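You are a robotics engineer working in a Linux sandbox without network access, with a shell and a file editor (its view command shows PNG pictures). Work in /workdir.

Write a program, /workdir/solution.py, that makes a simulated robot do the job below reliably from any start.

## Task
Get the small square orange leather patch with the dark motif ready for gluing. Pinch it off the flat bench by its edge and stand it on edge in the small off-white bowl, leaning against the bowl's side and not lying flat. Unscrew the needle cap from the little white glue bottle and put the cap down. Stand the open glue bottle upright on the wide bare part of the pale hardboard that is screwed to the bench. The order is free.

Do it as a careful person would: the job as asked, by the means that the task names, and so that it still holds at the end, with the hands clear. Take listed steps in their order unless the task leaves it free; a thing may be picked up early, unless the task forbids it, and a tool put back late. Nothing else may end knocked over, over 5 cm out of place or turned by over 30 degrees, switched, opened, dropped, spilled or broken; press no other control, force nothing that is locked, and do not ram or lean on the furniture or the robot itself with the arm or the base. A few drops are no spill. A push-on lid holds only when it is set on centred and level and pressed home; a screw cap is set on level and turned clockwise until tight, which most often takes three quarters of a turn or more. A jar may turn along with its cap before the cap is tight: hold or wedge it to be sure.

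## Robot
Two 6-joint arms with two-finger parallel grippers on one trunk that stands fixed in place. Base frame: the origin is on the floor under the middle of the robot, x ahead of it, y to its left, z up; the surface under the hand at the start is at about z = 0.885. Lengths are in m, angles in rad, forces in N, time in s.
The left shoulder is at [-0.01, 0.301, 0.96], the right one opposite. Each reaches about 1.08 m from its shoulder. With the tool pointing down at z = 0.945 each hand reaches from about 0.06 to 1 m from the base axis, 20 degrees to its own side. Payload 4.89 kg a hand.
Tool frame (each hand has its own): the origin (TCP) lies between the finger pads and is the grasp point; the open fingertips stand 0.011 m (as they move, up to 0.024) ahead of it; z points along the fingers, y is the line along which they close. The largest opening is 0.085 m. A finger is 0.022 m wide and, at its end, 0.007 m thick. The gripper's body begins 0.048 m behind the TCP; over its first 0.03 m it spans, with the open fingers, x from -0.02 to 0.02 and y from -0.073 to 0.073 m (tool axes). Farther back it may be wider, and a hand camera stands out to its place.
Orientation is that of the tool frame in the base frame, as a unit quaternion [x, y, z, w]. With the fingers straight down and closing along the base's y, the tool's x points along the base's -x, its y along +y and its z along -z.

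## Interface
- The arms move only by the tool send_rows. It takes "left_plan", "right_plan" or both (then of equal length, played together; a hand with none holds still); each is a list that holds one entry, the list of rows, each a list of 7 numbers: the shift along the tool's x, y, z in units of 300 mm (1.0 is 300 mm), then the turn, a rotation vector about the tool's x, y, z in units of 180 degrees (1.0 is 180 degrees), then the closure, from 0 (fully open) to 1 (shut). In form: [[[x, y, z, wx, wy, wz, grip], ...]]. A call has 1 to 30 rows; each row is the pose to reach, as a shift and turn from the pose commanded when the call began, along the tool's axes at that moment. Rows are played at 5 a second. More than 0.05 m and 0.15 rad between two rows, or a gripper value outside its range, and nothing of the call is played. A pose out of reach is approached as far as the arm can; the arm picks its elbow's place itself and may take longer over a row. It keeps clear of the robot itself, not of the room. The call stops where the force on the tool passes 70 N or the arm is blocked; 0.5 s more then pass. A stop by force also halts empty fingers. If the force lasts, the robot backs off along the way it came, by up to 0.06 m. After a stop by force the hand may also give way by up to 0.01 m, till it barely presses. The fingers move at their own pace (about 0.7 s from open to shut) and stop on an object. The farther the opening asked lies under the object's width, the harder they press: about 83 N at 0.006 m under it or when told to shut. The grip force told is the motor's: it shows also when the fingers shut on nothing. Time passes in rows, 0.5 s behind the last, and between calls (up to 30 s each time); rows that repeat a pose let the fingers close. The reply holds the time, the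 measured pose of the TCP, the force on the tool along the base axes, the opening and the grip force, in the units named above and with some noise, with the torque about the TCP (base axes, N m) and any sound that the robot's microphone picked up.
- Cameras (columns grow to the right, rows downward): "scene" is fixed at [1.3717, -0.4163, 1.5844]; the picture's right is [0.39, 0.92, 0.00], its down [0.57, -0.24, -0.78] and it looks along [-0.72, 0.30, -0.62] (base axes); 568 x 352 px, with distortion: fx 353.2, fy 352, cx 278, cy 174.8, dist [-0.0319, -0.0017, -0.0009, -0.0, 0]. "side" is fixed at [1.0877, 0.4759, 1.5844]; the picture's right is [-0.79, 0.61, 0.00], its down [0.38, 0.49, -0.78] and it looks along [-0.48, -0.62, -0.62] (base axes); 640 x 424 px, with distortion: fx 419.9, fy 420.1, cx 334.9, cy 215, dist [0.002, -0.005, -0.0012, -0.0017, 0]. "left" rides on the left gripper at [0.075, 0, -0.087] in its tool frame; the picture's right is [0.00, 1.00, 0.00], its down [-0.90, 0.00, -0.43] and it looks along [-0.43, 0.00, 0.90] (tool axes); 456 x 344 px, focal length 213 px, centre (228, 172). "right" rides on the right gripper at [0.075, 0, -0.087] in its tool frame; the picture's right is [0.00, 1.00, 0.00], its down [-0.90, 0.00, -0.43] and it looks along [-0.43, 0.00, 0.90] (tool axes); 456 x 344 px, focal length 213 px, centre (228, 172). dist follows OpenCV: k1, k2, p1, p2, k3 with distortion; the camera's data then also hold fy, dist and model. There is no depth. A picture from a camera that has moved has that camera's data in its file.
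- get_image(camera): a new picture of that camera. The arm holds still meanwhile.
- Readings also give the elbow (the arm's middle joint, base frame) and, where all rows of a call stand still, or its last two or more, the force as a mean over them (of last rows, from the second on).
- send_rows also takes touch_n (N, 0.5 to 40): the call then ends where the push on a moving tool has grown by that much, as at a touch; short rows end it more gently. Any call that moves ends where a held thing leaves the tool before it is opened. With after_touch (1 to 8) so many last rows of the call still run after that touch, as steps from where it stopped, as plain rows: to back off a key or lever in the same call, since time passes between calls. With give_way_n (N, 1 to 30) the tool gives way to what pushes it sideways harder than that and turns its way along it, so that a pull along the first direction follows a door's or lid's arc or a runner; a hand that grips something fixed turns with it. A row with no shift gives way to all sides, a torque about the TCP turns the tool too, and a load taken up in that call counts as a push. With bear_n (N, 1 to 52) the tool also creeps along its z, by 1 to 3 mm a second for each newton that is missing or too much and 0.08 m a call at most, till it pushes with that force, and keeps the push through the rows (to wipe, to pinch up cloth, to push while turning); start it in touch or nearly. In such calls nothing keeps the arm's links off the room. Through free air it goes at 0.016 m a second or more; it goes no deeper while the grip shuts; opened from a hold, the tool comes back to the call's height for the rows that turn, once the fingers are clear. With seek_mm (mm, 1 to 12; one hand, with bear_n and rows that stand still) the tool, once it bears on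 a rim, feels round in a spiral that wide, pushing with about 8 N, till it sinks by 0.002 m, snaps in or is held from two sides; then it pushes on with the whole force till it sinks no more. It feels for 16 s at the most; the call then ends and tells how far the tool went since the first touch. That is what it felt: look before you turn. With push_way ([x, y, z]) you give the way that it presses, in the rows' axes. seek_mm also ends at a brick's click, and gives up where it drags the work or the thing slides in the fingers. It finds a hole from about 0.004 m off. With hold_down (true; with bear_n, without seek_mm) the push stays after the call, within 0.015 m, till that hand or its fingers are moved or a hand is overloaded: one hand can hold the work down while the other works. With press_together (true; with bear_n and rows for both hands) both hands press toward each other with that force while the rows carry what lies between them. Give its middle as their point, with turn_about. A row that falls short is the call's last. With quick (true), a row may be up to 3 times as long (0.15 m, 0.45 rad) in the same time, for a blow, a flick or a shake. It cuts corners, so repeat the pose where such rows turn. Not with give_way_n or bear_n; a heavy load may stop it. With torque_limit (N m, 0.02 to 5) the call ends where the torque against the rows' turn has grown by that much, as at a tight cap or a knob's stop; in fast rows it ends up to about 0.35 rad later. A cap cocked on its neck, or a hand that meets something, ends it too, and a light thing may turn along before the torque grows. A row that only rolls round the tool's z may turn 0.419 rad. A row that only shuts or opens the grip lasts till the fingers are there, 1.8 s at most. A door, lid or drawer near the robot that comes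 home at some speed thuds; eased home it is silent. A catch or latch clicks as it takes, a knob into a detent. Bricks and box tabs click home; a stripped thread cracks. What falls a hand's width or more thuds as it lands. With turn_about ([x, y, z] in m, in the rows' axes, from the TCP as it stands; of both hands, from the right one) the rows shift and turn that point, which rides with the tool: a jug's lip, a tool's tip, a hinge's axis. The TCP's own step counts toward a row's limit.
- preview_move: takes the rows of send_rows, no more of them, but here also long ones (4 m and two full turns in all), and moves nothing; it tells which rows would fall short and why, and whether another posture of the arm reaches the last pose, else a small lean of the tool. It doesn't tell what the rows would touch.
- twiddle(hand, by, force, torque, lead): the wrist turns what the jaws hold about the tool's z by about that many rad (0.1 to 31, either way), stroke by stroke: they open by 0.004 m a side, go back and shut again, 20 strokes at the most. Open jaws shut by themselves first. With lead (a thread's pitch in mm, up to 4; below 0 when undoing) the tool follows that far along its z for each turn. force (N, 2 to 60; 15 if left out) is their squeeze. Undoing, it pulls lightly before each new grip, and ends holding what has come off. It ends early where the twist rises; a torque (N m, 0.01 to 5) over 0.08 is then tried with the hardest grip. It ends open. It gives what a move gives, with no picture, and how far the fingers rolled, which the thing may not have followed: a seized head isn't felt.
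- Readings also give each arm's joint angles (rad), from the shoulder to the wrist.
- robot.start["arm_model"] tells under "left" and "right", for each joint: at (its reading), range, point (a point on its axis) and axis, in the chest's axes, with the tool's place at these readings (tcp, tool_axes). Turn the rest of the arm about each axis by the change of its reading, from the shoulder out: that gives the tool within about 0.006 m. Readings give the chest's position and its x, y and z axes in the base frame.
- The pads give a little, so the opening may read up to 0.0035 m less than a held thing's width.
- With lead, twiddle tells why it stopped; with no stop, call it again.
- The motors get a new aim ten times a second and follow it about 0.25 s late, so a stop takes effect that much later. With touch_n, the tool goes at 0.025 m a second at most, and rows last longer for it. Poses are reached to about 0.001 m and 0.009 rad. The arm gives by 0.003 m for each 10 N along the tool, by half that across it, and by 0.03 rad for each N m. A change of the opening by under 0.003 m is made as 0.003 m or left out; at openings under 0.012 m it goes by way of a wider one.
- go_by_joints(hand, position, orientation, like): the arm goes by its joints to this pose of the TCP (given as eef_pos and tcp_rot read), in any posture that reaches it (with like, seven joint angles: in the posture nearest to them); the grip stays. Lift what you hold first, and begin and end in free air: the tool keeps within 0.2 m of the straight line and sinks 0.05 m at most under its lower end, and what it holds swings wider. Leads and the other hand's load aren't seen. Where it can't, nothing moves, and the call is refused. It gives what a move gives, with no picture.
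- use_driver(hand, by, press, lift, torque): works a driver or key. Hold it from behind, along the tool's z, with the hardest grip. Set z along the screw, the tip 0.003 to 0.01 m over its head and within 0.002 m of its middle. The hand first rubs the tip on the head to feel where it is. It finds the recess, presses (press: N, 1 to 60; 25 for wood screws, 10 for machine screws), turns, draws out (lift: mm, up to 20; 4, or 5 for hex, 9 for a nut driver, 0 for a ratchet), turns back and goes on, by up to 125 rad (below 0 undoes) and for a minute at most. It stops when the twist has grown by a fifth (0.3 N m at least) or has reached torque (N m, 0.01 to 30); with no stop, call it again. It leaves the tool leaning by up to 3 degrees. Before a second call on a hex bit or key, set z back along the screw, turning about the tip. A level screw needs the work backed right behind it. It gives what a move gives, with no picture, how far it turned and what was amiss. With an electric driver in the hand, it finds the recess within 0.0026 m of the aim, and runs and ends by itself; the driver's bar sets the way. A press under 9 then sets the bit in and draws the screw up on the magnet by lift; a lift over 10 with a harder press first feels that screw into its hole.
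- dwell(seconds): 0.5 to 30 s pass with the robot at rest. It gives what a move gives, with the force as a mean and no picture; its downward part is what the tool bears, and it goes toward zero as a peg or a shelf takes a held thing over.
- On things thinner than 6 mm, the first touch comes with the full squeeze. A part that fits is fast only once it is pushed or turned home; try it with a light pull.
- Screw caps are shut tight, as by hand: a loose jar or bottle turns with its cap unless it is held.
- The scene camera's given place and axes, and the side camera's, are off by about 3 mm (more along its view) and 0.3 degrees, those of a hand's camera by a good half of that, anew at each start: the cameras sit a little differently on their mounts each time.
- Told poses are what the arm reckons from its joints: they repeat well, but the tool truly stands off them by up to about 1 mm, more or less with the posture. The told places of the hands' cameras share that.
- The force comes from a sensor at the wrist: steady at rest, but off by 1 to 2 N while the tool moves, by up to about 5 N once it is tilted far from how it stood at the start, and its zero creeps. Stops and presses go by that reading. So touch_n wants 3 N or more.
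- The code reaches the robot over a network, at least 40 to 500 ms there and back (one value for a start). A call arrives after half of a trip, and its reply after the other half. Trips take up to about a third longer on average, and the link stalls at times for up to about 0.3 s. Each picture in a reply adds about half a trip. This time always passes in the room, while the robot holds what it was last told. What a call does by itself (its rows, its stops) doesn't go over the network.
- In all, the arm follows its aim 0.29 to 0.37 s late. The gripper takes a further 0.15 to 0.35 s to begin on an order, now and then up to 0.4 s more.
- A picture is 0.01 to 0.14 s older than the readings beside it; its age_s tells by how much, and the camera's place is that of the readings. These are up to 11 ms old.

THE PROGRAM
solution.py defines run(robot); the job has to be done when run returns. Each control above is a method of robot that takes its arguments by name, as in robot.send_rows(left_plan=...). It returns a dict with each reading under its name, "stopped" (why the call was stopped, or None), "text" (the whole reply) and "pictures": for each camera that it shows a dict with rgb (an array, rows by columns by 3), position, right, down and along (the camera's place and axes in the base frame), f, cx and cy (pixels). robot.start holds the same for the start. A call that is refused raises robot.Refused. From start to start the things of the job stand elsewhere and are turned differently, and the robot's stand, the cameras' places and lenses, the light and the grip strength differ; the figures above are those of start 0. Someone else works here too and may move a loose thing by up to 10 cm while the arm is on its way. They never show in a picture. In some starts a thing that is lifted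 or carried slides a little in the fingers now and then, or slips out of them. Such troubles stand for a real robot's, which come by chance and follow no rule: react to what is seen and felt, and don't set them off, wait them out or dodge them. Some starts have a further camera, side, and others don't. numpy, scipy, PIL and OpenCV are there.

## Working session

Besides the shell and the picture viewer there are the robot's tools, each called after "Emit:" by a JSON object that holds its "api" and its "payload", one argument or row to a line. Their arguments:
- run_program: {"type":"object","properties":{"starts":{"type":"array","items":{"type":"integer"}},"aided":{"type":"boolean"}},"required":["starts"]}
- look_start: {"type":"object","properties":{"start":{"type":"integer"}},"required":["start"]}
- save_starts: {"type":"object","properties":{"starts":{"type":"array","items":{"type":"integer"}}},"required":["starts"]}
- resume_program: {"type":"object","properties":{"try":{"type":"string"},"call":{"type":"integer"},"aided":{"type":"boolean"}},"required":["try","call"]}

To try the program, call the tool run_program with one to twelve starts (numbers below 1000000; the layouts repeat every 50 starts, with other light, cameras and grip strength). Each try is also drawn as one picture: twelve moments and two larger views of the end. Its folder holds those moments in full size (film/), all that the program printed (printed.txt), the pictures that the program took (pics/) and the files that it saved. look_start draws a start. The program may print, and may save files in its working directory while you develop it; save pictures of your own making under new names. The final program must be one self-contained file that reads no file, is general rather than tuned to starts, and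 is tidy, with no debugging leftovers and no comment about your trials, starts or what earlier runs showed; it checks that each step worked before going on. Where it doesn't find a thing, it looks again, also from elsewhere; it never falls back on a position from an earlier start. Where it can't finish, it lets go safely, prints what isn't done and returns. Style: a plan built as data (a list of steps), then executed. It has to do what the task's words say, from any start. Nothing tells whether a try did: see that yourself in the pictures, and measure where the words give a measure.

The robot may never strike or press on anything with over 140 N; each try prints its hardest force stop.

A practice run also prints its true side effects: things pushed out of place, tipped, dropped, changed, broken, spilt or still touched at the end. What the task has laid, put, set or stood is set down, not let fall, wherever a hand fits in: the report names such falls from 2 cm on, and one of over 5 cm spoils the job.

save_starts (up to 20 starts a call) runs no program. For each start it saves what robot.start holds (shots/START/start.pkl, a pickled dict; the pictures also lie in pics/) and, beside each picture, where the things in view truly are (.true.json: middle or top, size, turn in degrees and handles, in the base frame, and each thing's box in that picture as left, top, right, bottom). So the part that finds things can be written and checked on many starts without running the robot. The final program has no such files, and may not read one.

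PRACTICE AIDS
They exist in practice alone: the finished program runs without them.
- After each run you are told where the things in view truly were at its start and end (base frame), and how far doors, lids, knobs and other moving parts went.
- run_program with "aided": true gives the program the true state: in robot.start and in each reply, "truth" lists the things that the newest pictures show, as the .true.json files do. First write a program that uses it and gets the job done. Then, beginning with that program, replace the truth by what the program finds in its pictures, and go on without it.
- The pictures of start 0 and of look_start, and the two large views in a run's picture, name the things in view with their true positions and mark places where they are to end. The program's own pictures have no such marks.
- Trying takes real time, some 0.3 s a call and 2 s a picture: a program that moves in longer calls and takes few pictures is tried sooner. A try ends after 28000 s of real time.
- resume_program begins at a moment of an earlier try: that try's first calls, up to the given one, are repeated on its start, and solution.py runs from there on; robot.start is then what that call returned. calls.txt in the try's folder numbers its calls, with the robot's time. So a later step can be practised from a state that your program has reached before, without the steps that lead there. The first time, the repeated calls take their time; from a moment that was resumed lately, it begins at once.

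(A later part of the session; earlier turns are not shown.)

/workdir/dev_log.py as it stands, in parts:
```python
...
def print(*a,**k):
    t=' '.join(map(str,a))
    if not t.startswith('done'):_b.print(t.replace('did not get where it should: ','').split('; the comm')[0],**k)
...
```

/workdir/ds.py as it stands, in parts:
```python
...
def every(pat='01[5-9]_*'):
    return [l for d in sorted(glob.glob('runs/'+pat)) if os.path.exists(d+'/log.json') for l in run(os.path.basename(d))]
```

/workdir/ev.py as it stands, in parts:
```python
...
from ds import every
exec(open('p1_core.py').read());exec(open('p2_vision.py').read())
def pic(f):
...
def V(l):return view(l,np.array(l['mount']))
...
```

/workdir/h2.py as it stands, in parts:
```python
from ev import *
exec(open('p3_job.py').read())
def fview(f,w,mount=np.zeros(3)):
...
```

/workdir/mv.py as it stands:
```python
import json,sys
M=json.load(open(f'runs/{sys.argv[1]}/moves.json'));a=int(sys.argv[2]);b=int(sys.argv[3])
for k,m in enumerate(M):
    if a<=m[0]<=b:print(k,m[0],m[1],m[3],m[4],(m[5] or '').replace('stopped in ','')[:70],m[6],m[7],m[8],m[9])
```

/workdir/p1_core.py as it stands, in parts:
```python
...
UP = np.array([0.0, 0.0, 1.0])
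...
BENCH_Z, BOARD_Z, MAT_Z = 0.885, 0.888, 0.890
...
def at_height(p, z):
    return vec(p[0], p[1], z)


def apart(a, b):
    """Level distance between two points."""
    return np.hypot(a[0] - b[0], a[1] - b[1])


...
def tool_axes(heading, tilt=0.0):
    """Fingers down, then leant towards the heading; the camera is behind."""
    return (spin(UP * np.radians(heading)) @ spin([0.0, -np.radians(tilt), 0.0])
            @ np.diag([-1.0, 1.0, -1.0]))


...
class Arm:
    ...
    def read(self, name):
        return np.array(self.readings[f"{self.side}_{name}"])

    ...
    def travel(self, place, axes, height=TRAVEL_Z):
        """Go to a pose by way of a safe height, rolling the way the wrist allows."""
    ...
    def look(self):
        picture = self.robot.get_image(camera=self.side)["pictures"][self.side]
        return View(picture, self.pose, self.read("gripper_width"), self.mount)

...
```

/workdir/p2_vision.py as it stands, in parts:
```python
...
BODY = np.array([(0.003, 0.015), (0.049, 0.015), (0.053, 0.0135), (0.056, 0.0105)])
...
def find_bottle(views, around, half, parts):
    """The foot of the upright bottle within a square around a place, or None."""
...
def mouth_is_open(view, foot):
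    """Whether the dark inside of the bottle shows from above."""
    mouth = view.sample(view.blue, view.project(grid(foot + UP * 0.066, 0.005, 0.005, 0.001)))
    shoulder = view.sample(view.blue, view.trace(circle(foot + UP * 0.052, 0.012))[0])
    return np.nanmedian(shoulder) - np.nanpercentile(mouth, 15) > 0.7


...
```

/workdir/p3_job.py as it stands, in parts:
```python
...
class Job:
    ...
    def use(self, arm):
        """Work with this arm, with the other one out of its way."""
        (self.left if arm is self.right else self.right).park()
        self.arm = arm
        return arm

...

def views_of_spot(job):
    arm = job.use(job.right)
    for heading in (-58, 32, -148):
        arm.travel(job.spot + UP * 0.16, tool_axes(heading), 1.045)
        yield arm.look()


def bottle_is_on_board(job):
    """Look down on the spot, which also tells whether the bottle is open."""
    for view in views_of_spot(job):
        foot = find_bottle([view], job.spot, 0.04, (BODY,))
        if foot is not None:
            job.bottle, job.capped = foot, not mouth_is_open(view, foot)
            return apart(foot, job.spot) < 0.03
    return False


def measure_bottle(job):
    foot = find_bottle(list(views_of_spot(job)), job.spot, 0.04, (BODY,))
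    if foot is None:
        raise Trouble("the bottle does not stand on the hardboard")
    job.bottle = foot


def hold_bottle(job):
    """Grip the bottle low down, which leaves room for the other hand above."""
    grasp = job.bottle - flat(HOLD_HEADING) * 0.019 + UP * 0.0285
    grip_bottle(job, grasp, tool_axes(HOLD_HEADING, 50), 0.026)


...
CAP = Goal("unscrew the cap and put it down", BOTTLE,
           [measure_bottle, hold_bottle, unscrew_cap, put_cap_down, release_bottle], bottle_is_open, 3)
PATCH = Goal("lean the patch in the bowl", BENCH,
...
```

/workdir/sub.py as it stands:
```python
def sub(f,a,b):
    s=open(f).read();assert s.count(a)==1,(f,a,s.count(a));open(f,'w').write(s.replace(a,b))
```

View /workdir/v/a.png

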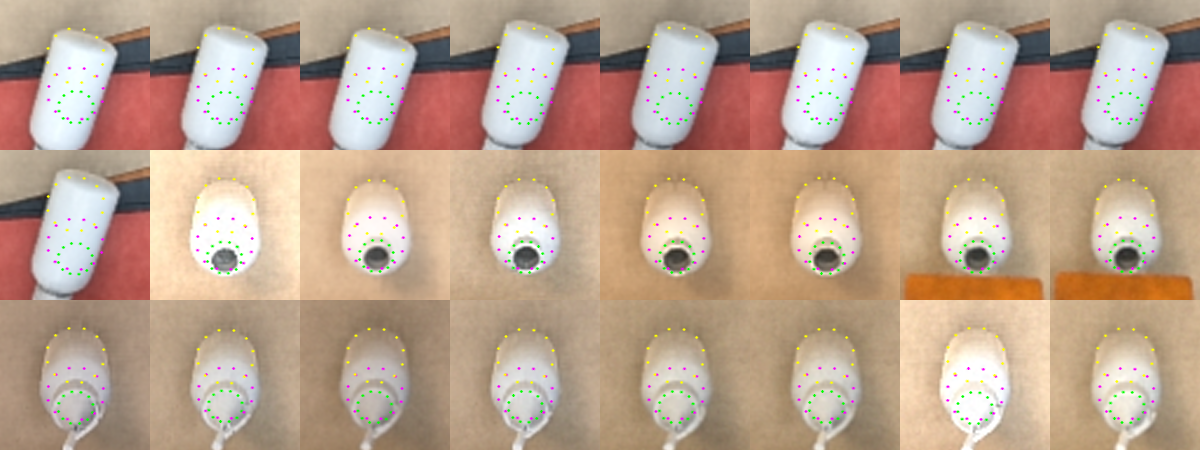

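```bash
cd /workdir && python3 - <<'P'
from sub import sub
sub('p2_vision.py',"np.nanpercentile(mouth, 15) > 0.7","np.nanpercentile(mouth, 15) > 0.3")
f='p3_job.py'
s=open(f).read()
a=s.index('def views_of_spot');b=s.index('def hold_bottle')
s=s[:a]+'''def bottle_is_on_board(job):
    """Look down on the spot from three sides, which also tells whether the bottle is open.
    A lying bottle can pass for a standing one, but only from one side."""
    arm, views = job.use(job.right), []
    for heading in (32, -58, -148):
        arm.travel(job.spot + UP * 0.16, tool_axes(heading), 1.045)
        views.append(arm.look())
    foot = find_bottle(views, job.spot, 0.04, (BODY,))
    if foot is None:
        return False
    feet = [find_bottle([view], foot, 0.004, (BODY,)) for view in views]
    if sum(seen is not None and apart(seen, foot) < 0.005 for seen in feet) < 2:
        return False
    job.bottle, job.capped = foot, sum(mouth_is_open(view, foot) for view in views) < 2
    return apart(foot, job.spot) < 0.03


'''+s[b:]
s=s.replace("[measure_bottle, hold_bottle,","[hold_bottle,")
open(f,'w').write(s)
P
cat > h4.py <<'P'
from ev import *
import warnings;warnings.simplefilter('ignore')
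A=[l for l in every('03[047]_*') if l['via'][:2]==['views_of_spot','measure_bottle']];out=[]
for k in range(0,len(A),3):
    vs=[V(l) for l in A[k:k+3]];l=A[k];spot=at_height(l['p'],BOARD_Z);foot=find_bottle(vs,spot,.04,(BODY,))
    b=l['truth']['glue bottle']
    if foot is None:print(l['run'],'none',b['tilt']);continue
    e=[find_bottle([v],foot,.004,(BODY,)) for v in vs];e=[9.9 if x is None else round(float(apart(x,foot))*1e3,1) for x in e]
    if b.get('tilt',0)>5 or max(e)>3:print(l['run'],b.get('tilt'),e)
    out.append(max(e))
print(len(out),np.median(out))
P
python3 h4.py; python3 mv.py 037_start7 205 260 | cut -c1-120; grep -n " 2[23][0-9]\.[0-9] s" runs/037_start7/calls.txt | tr '\n' ';'; cat dev_peek.py
```

```text
030_start0 0 [1.8, 3.5, 1.9]
030_start11 0 [3.4, 4.1, 3.9]
030_start13 90 [1.2, 9.9, 0.3]
030_start13 90 [0.7, 9.9, 0.2]
030_start13 90 [1.1, 9.9, 1.4]
030_start13 90 [0.8, 9.9, 1.4]
030_start13 90 [1.0, 9.9, 0.5]
030_start13 90 [0.2, 9.9, 0.5]
030_start14 0 [2.2, 3.7, 3.4]
030_start16 0 [1.6, 1.8, 3.5]
030_start17 0 [2.6, 2.4, 3.5]
030_start5 0 [1.3, 2.2, 3.9]
030_start8 0 [1.9, 3.1, 1.1]
034_start11 0 [2.5, 3.7, 3.4]
034_start18 0 [2.9, 3.5, 4.0]
034_start19 0 [1.8, 2.5, 3.9]
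034_start20 0 [3.2, 4.9, 3.3]
034_start32 0 [2.3, 4.5, 2.7]
034_start7 0 [1.8, 1.7, 3.7]
037_start18 0 [3.4, 3.7, 4.4]
037_start27 0 [2.3, 3.6, 2.9]
037_start28 0 [2.3, 3.3, 3.5]
037_start31 0 [2.4, 3.2, 3.6]
037_start31 0 [2.5, 3.0, 4.0]
037_start31 0 [2.9, 3.0, 3.9]
037_start31 0 [2.5, 2.6, 4.2]
037_start32 0 [2.3, 4.0, 2.7]
037_start33 0 [2.0, 1.9, 4.4]
037_start36 0 [1.6, 1.5, 3.8]
037_start39 0 [3.2, 2.4, 4.4]
037_start7 0 [1.1, 0.9, 3.3]
41 3.7
78 207.9 unscrew_cap r 14  [0.5903, -0.3432, 0.9736] 0.0185 40.4 [-0.1, -0.4, -0.3]
79 209.5 unscrew_cap r 4  [0.59, -0.3429, 0.977] 0.0185 40.4 [0.3, -0.4, -6.0]
80 210.8 unscrew_cap r 2  [0.5902, -0.3431, 0.9735] 0.0185 40.0 [0.3, -0.8, 0.7]
81 212.2 unscrew_cap r 1  [0.5901, -0.3431, 0.9735] 0.0284 0.3 [0.2, -0.2, 0.0]
82 215.8 unscrew_cap r 14  [0.5903, -0.3432, 0.9735] 0.0284 0.1 [0.0, -0.1, -0.1]
83 217.3 unscrew_cap r 1  [0.5898, -0.343, 0.9737] 0.0196 47.3 [-0.6, 0.7, 0.2]
84 218.7 unscrew_cap r 3  [0.5897, -0.343, 0.9737] 0.0196 47.9 [-1.2, 0.4, 0.2]
85 222.6 unscrew_cap r 14  [0.5896, -0.3425, 0.9747] 0.0196 45.5 [-0.4, -0.3, 2.5]
86 224.2 unscrew_cap r 4  [0.5897, -0.3427, 0.9788] 0.0196 45.9 [0.1, 0.1, -0.2]
87 226.4 unscrew_cap r 7  [0.5906, -0.3428, 0.9897] 0.0196 45.1 [-0.6, -0.4, -0.3]
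88 229.3 put_cap_down r 10  [0.6685, -0.3409, 0.99] 0.0196 44.9 [-0.4, 0.0, 0.0]
89 233.6 put_cap_down r 17  [0.6685, -0.3406, 0.9214] 0.0196 45.3 [-0.1, 0.1, 0.1]
90 236.7 put_cap_down r 17 row 12 (right hand): the force on the tool changed by as much as was a [0.6688, -0.3409, 0.91
91 238.1 put_cap_down r 1  [0.6687, -0.3408, 0.9126] 0.0299 0.0 [0.2, 0.0, 0.2]
92 241.8 put_cap_down r 14  [0.6683, -0.341, 1.0528] 0.0299 0.0 [0.0, -0.4, -0.2]
93 243.4 release_bottle l 1  [0.5798, -0.3266, 0.9169] 0.0464 0.1 [0.7, -2.1, 0.5]
94 246.5 release_bottle l 11  [0.5512, -0.2814, 0.9617] 0.0464 0.0 [1.3, -2.2, 0.5]
95 248.0 use l 3  [0.5506, -0.2808, 1.0405] 0.0464 0.1 [0.9, -2.2, 0.0]
96 253.6 use l 24  [0.4002, 0.4597, 1.2002] 0.0464 0.0 [-0.4, -0.8, -0.4]
97 255.1 views_of_spot r 3  [0.5886, -0.3421, 1.0477] 0.0299 0.0 [-0.2, -0.4, -0.2]
98 258.9 lookouts r 13  [0.3501, -0.3301, 1.28] 0.0299 0.1 [0.2, -0.3, -0.4]
109:109 222.6 s send_rows;110:110 224.2 s send_rows;111:111 226.4 s send_rows;112:112 229.3 s send_rows;113:113 233.6 s send_rows;114:114 236.7 s send_rows;115:115 238.1 s send_rows;def run(robot):
    job=Job(robot);arm=job.left;p,a=arm.pose
    np.set_printoptions(precision=3,suppress=True)
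    print(arm.read('joint angles'),arm.solve(p,a),heading_of(np.cross(a[:,1],UP)),arm.room(p,a))
    print(arm.forward(arm.solve(p,a))[2])
    for d in (-UP*.005,-a[:,2]*.02,UP*.02):
        print(robot.preview_move(left_plan=[[np.r_[a.T@d/.3,0,0,0,.4].tolist()]])['text'][:400])
```

```bash
cd /workdir && wc -l p1_core.py p2_vision.py p3_job.py && cat mk.sh
```

```text
  290 p1_core.py
  397 p2_vision.py
  594 p3_job.py
 1281 total
#!/bin/bash
# ./mk.sh [extra files]  -> solution.py
cd /workdir; python3 - "$@" <<'P'
import sys
open('solution.py','w').write('\n\n\n'.join(open(f).read().strip('\n') for f in ['p1_core.py','p2_vision.py','p3_job.py']+sys.argv[1:])+'\n')
P
python3 -c "import solution"
```

```bash
cd /workdir && cat p1_core.py
```

```text
"""Gets the leather patch and the glue bottle ready for gluing.

The left hand stands the bottle on the hardboard and holds it there while the
right hand unscrews the cap and sets it down. Then one hand pinches the patch
by its edges and leans it against the side of the bowl. Everything is found
with the hand cameras. Lengths are in m and angles in degrees.
"""
from collections import namedtuple
from contextlib import suppress

import cv2
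import numpy as np
from scipy import ndimage, optimize
from scipy.spatial.transform import Rotation

UP = np.array([0.0, 0.0, 1.0])

# The surfaces and the things on them.
BENCH_Z, BOARD_Z, MAT_Z = 0.885, 0.888, 0.890
PATCH_LENGTH, PATCH_WIDTH = 0.0485, 0.0415
BOWL_RADIUS, BOWL_RIM_Z, BOWL_FLOOR_Z = 0.038, BENCH_Z + 0.035, BENCH_Z + 0.0045
RIM_RADIUS = 0.0367
RIM_CONTACT = 0.0253  # from the bowl's middle to a patch whose sides rest on the rim
BOTTLE_WIDTH, CAP_WIDTH, CAP_FOOT = 0.030, 0.0185, 0.058

# The hand, in its own frame.
FULL_OPENING = 0.085
PAD_CORNER = np.array([-0.011, 0.0, 0.0215])
CAMERA_PLACE = np.array([0.075, 0.0, -0.087])
CAMERA_PITCH = 25.4
HAND_BALLS = np.array([  # x, y, z, radius
    [0.0, 0.0, -0.075, 0.030], [0.0, 0.0, -0.125, 0.040], [0.0, 0.0, -0.180, 0.040],
    [0.0, 0.050, -0.065, 0.022], [0.0, -0.050, -0.065, 0.022],
    [0.0, 0.040, -0.030, 0.020], [0.0, -0.040, -0.030, 0.020],
    [0.0, 0.030, -0.005, 0.014], [0.0, -0.030, -0.005, 0.014],
    [0.004, 0.028, 0.013, 0.010], [0.004, -0.028, 0.013, 0.010],
    [0.081, 0.0, -0.099, 0.022], [-0.044, 0.0, -0.103, 0.026]])
LINK_RADIUS = 0.055
SHOULDER_REACH = 0.19  # the shoulder swings round at the height of the bench's top
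TRAVEL_Z, CARRY_Z = 1.04, 0.982


class Trouble(Exception):
    """A step did not work out."""


# ---------------------------------------------------------------- geometry

def vec(x, y, z=0.0):
    return np.array([x, y, z], float)


def flat(heading):
    """Level unit vector with this heading."""
    return vec(np.cos(np.radians(heading)), np.sin(np.radians(heading)))


def heading_of(v):
    return np.degrees(np.arctan2(v[1], v[0]))


def at_height(p, z):
    return vec(p[0], p[1], z)


def apart(a, b):
    """Level distance between two points."""
    return np.hypot(a[0] - b[0], a[1] - b[1])


def spin(rotvec):
    return cv2.Rodrigues(np.asarray(rotvec, float))[0]


def turn_between(a, b):
    """Rotation vector, in the axes a, that leads to the axes b."""
    return Rotation.from_matrix(a.T @ b).as_rotvec()


def tool_axes(heading, tilt=0.0):
    """Fingers down, then leant towards the heading; the camera is behind."""
    return (spin(UP * np.radians(heading)) @ spin([0.0, -np.radians(tilt), 0.0])
            @ np.diag([-1.0, 1.0, -1.0]))


def viewpoint(point, heading, tilt, distance, above=10.0):
    """Tool pose whose camera sees the point so many degrees above its middle."""
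    axes = tool_axes(heading, tilt)
    ray = tool_axes(heading, tilt + CAMERA_PITCH - above)[:, 2]
    return point - distance * ray - axes @ CAMERA_PLACE, axes


# ---------------------------------------------------------------- the arms

# What a hand holds: its width, and the pose to take it back to if it can't be set down anywhere.
Load = namedtuple("Load", "width home")


class Arm:
    """One arm: its kinematics, its moves and its camera."""

    JOINTS = [0, 1, 3, 4, 5, 6]

    def __init__(self, robot, side, readings):
        self.robot, self.side, self.readings = robot, side, readings
        model = robot.start["arm_model"][side]
        chest = np.array(readings["chest position"])
        self.rest = np.array(model["at"])
        self.limits = np.array(model["range"])[self.JOINTS]
        self.points = np.array(model["point"]) + chest
        self.pivots = np.array(model["axis"])
        self.rest_tcp = np.array(model["tcp"]) + chest
        self.rest_axes = Rotation.from_matrix(np.array(model["tool_axes"]).T).as_matrix()
        self.base = self.points[0]
        self.bench_edge = 0.17
        self.mount = np.zeros(3)
        self.closure = 0.0
        self.aim = self.pose
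        self.load = None

    def read(self, name):
        return np.array(self.readings[f"{self.side}_{name}"])

    @property
    def pose(self):
        return self.read("eef_pos"), Rotation.from_quat(self.read("tcp_rot")).as_matrix()

    def bearing(self, point):
        return heading_of(point - self.base)

    def holds(self):
        """Whether the jaws still bear on something as wide as what they took."""
        opening, asked = self.read("gripper_width"), (1 - self.closure) * FULL_OPENING
        bearing = self.read("gripper_force") > 2.5 or opening > asked + 0.001
        return bool(self.load and bearing and abs(opening - self.load.width) < 0.004)

    def forward(self, angles):
        """Tool pose, and a point and the direction of each joint's axis."""
        turn, shift, points, pivots = np.eye(3), np.zeros(3), [], []
        for j in self.JOINTS:
            points.append(turn @ self.points[j] + shift)
            pivots.append(turn @ self.pivots[j])
            step = spin(self.pivots[j] * (angles[j] - self.rest[j]))
            shift = shift + turn @ (self.points[j] - step @ self.points[j])
            turn = turn @ step
        return turn @ self.rest_tcp + shift, turn @ self.rest_axes, np.array(points), np.array(pivots)

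    def solve(self, place, axes):
        """Joint angles for a pose in the usual posture, or None if out of reach."""
        angles = self.rest.copy()
        angles[0] += self.pivots[0, 2] * np.radians(self.bearing(place) - self.bearing(self.rest_tcp))
        for _ in range(50):
            tcp, now, points, pivots = self.forward(angles)
            off = np.r_[place - tcp, 0.3 * now @ turn_between(now, axes)]
            if np.linalg.norm(off) < 2e-4:
                break
            jac = np.vstack([np.cross(pivots, tcp - points).T, 0.3 * pivots.T])
            step = np.linalg.solve(jac.T @ jac + 1e-4 * np.eye(6), jac.T @ off)
            angles[self.JOINTS] += step / max(1.0, 2.5 * np.abs(step).max())
            angles[3] = max(angles[3], 0.1)
            angles[5] = np.clip(angles[5], 0.2, np.pi - 0.2)
        else:
            return None
        angles[6] = (angles[6] + np.pi) % (2 * np.pi) - np.pi
        used = angles[self.JOINTS]
        inside = np.all(used > self.limits[:, 0] + 0.06) and np.all(used < self.limits[:, 1] - 0.06)
        shoulder = self.base[0] + SHOULDER_REACH * np.sin(min(-angles[0], np.pi / 2))
        return angles if inside and 0.3 < angles[3] < 2.6 and shoulder < self.bench_edge else None

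    def room(self, place, axes, obstacles=()):
        """Least gap that a pose leaves to the bench, the trunk and upright
        cylinders (middle, radius, top); negative if the pose is out of reach."""
        angles = self.solve(place, axes)
        if angles is None:
            return -1.0
        joints = self.forward(angles)[2]
        links = np.vstack([np.linspace(joints[k], joints[k + 1], 4) for k in (2, 3, 4)])
        balls = np.vstack([place + HAND_BALLS[:, :3] @ axes.T, links])
        radii = np.r_[HAND_BALLS[:, 3], np.full(len(links), LINK_RADIUS)]
        gaps = [links[:, 2].min() - LINK_RADIUS - MAT_Z]
        trunk = [(self.base, 0.11, 1.1), (self.base * vec(1, -1, 1), 0.27, 1.5), (vec(-0.1, 0), 0.04, 2.0)]
        for middle, radius, top in [*trunk, *obstacles]:
            beside = np.maximum(np.hypot(*(balls - middle)[:, :2].T) - radius, 0)
            gaps.append(np.min(np.hypot(beside, np.maximum(balls[:, 2] - top, 0)) - radii))
        return min(gaps)

    def send(self, rows, **options):
        try:
            reply = self.robot.send_rows(**{f"{self.side}_plan": [rows]}, **options)
        except self.robot.Refused as refusal:
            raise Trouble(f"a move was refused: {refusal}") from refusal
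        self.readings.update(reply)
        return reply["stopped"]

    def move(self, place=None, axes=None, step=0.04, turn=0.12, hold=1, strained=False, **options):
        """Straight move that eases in and out; returns why it was stopped, if it was.
        A strained arm gives way, so its rows start from the last aim, not the reading."""
        start, start_axes = self.aim if strained else self.pose
        place = start if place is None else place
        axes = start_axes if axes is None else axes
        swing = turn_between(start_axes, axes)
        count = int(max(np.linalg.norm(place - start) / step, np.linalg.norm(swing) / turn)) + 1
        pace = np.ones(count) if count < 3 else np.r_[0.3, 0.7, np.ones(count - 1), 0.6, 0.25]
        shares = np.r_[np.cumsum(pace) / pace.sum(), np.ones(hold)]
        poses = [(start + s * (place - start), start_axes @ spin(s * swing)) for s in shares]
        for first in range(0, len(poses), 24):
            part = poses[first:first + 24]
            rows = [np.r_[start_axes.T @ (p - start) / 0.3, turn_between(start_axes, a) / np.pi,
                          self.closure].tolist() for p, a in part]
            stopped = self.send(rows, **options)
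            if stopped:
                self.aim = self.pose
                return stopped
            self.aim = start, start_axes = part[-1]
        return None

    def go(self, place=None, axes=None, **options):
        """A move that has to arrive. A light grip can flutter and stop it: it then goes on, once."""
        stopped = self.move(place, axes, **options)
        if stopped and "touch_n" not in options and self.holds():
            stopped = self.move(place, axes, **options)
        if stopped or np.linalg.norm(self.pose[0] - self.aim[0]) > 0.012:
            raise Trouble(f"the {self.side} hand did not get where it should: {stopped}")

    def shift(self, by, **options):
        self.go(self.pose[0] + by, **options)

    def travel(self, place, axes, height=TRAVEL_Z):
        """Go to a pose by way of a safe height, rolling the way the wrist allows."""
        goal = self.solve(place, axes)
        if goal is None:
            raise Trouble(f"a pose is out of the {self.side} arm's reach")
        here = self.pose[0]
        if here[2] < height - 0.005:
            self.go(at_height(here, height))
        over = at_height(place, max(place[2], height))
        now = self.read("joint angles")
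        if abs(goal[6] - now[6]) > 1.5:
            self.go((self.pose[0] + over) / 2, self.forward((goal + now) / 2)[1], hold=0)
        self.go(over, axes)
        if over[2] > place[2]:
            self.go(place, axes)

    def touch_down(self, z, spare, force=3.0):
        """Lower until something bears the hand, expected with the TCP at height z."""
        here = self.pose[0]
        if here[2] > z + spare + 0.002:
            if self.move(at_height(here, z + spare), step=0.005, hold=0, touch_n=force + 3):
                return True
        return bool(self.move(at_height(here, z - spare), step=0.0012, hold=0, touch_n=force))

    def jaws(self, opening):
        self.closure = float(np.clip(1 - opening / FULL_OPENING, 0, 1))
        self.send([[0.0] * 6 + [self.closure]])

    def grasp(self, opening, load):
        """Close on a thing, let the jaws settle and tell whether they hold it."""
        self.jaws(opening)
        self.load = load
        self.send([[0.0] * 6 + [self.closure]] * 3)
        return self.holds()

    def release(self, opening):
        self.jaws(opening)
        self.load = None

    def look(self):
        picture = self.robot.get_image(camera=self.side)["pictures"][self.side]
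        return View(picture, self.pose, self.read("gripper_width"), self.mount)

    def park(self):
        place = self.base + vec(0.34, 0.04 * np.sign(self.base[1]), 0.24)
        if np.linalg.norm(self.pose[0] - place) > 0.02:
            self.travel(place, tool_axes(0))

    def let_go(self):
        """Set down what the hand holds, open it and draw it back."""
        if self.holds() and self.load.home:
            place, axes = self.load.home
            with suppress(Trouble):
                if apart(self.pose[0], place) > 0.01:
                    self.travel(place + UP * 0.03, axes, CARRY_Z)
                self.go(at_height(place, min(self.pose[0][2], place[2] + 0.01)), axes, step=0.01)
        if self.holds():
            self.move(at_height(self.pose[0], BENCH_Z + 0.01), step=0.002, hold=0, touch_n=3)
        if self.load:
            self.release(self.load.width + 0.012)
        place, axes = self.pose
        if place[2] < TRAVEL_Z - 0.005:
            self.move(place - axes[:, 2] * 0.06, step=0.01)
```

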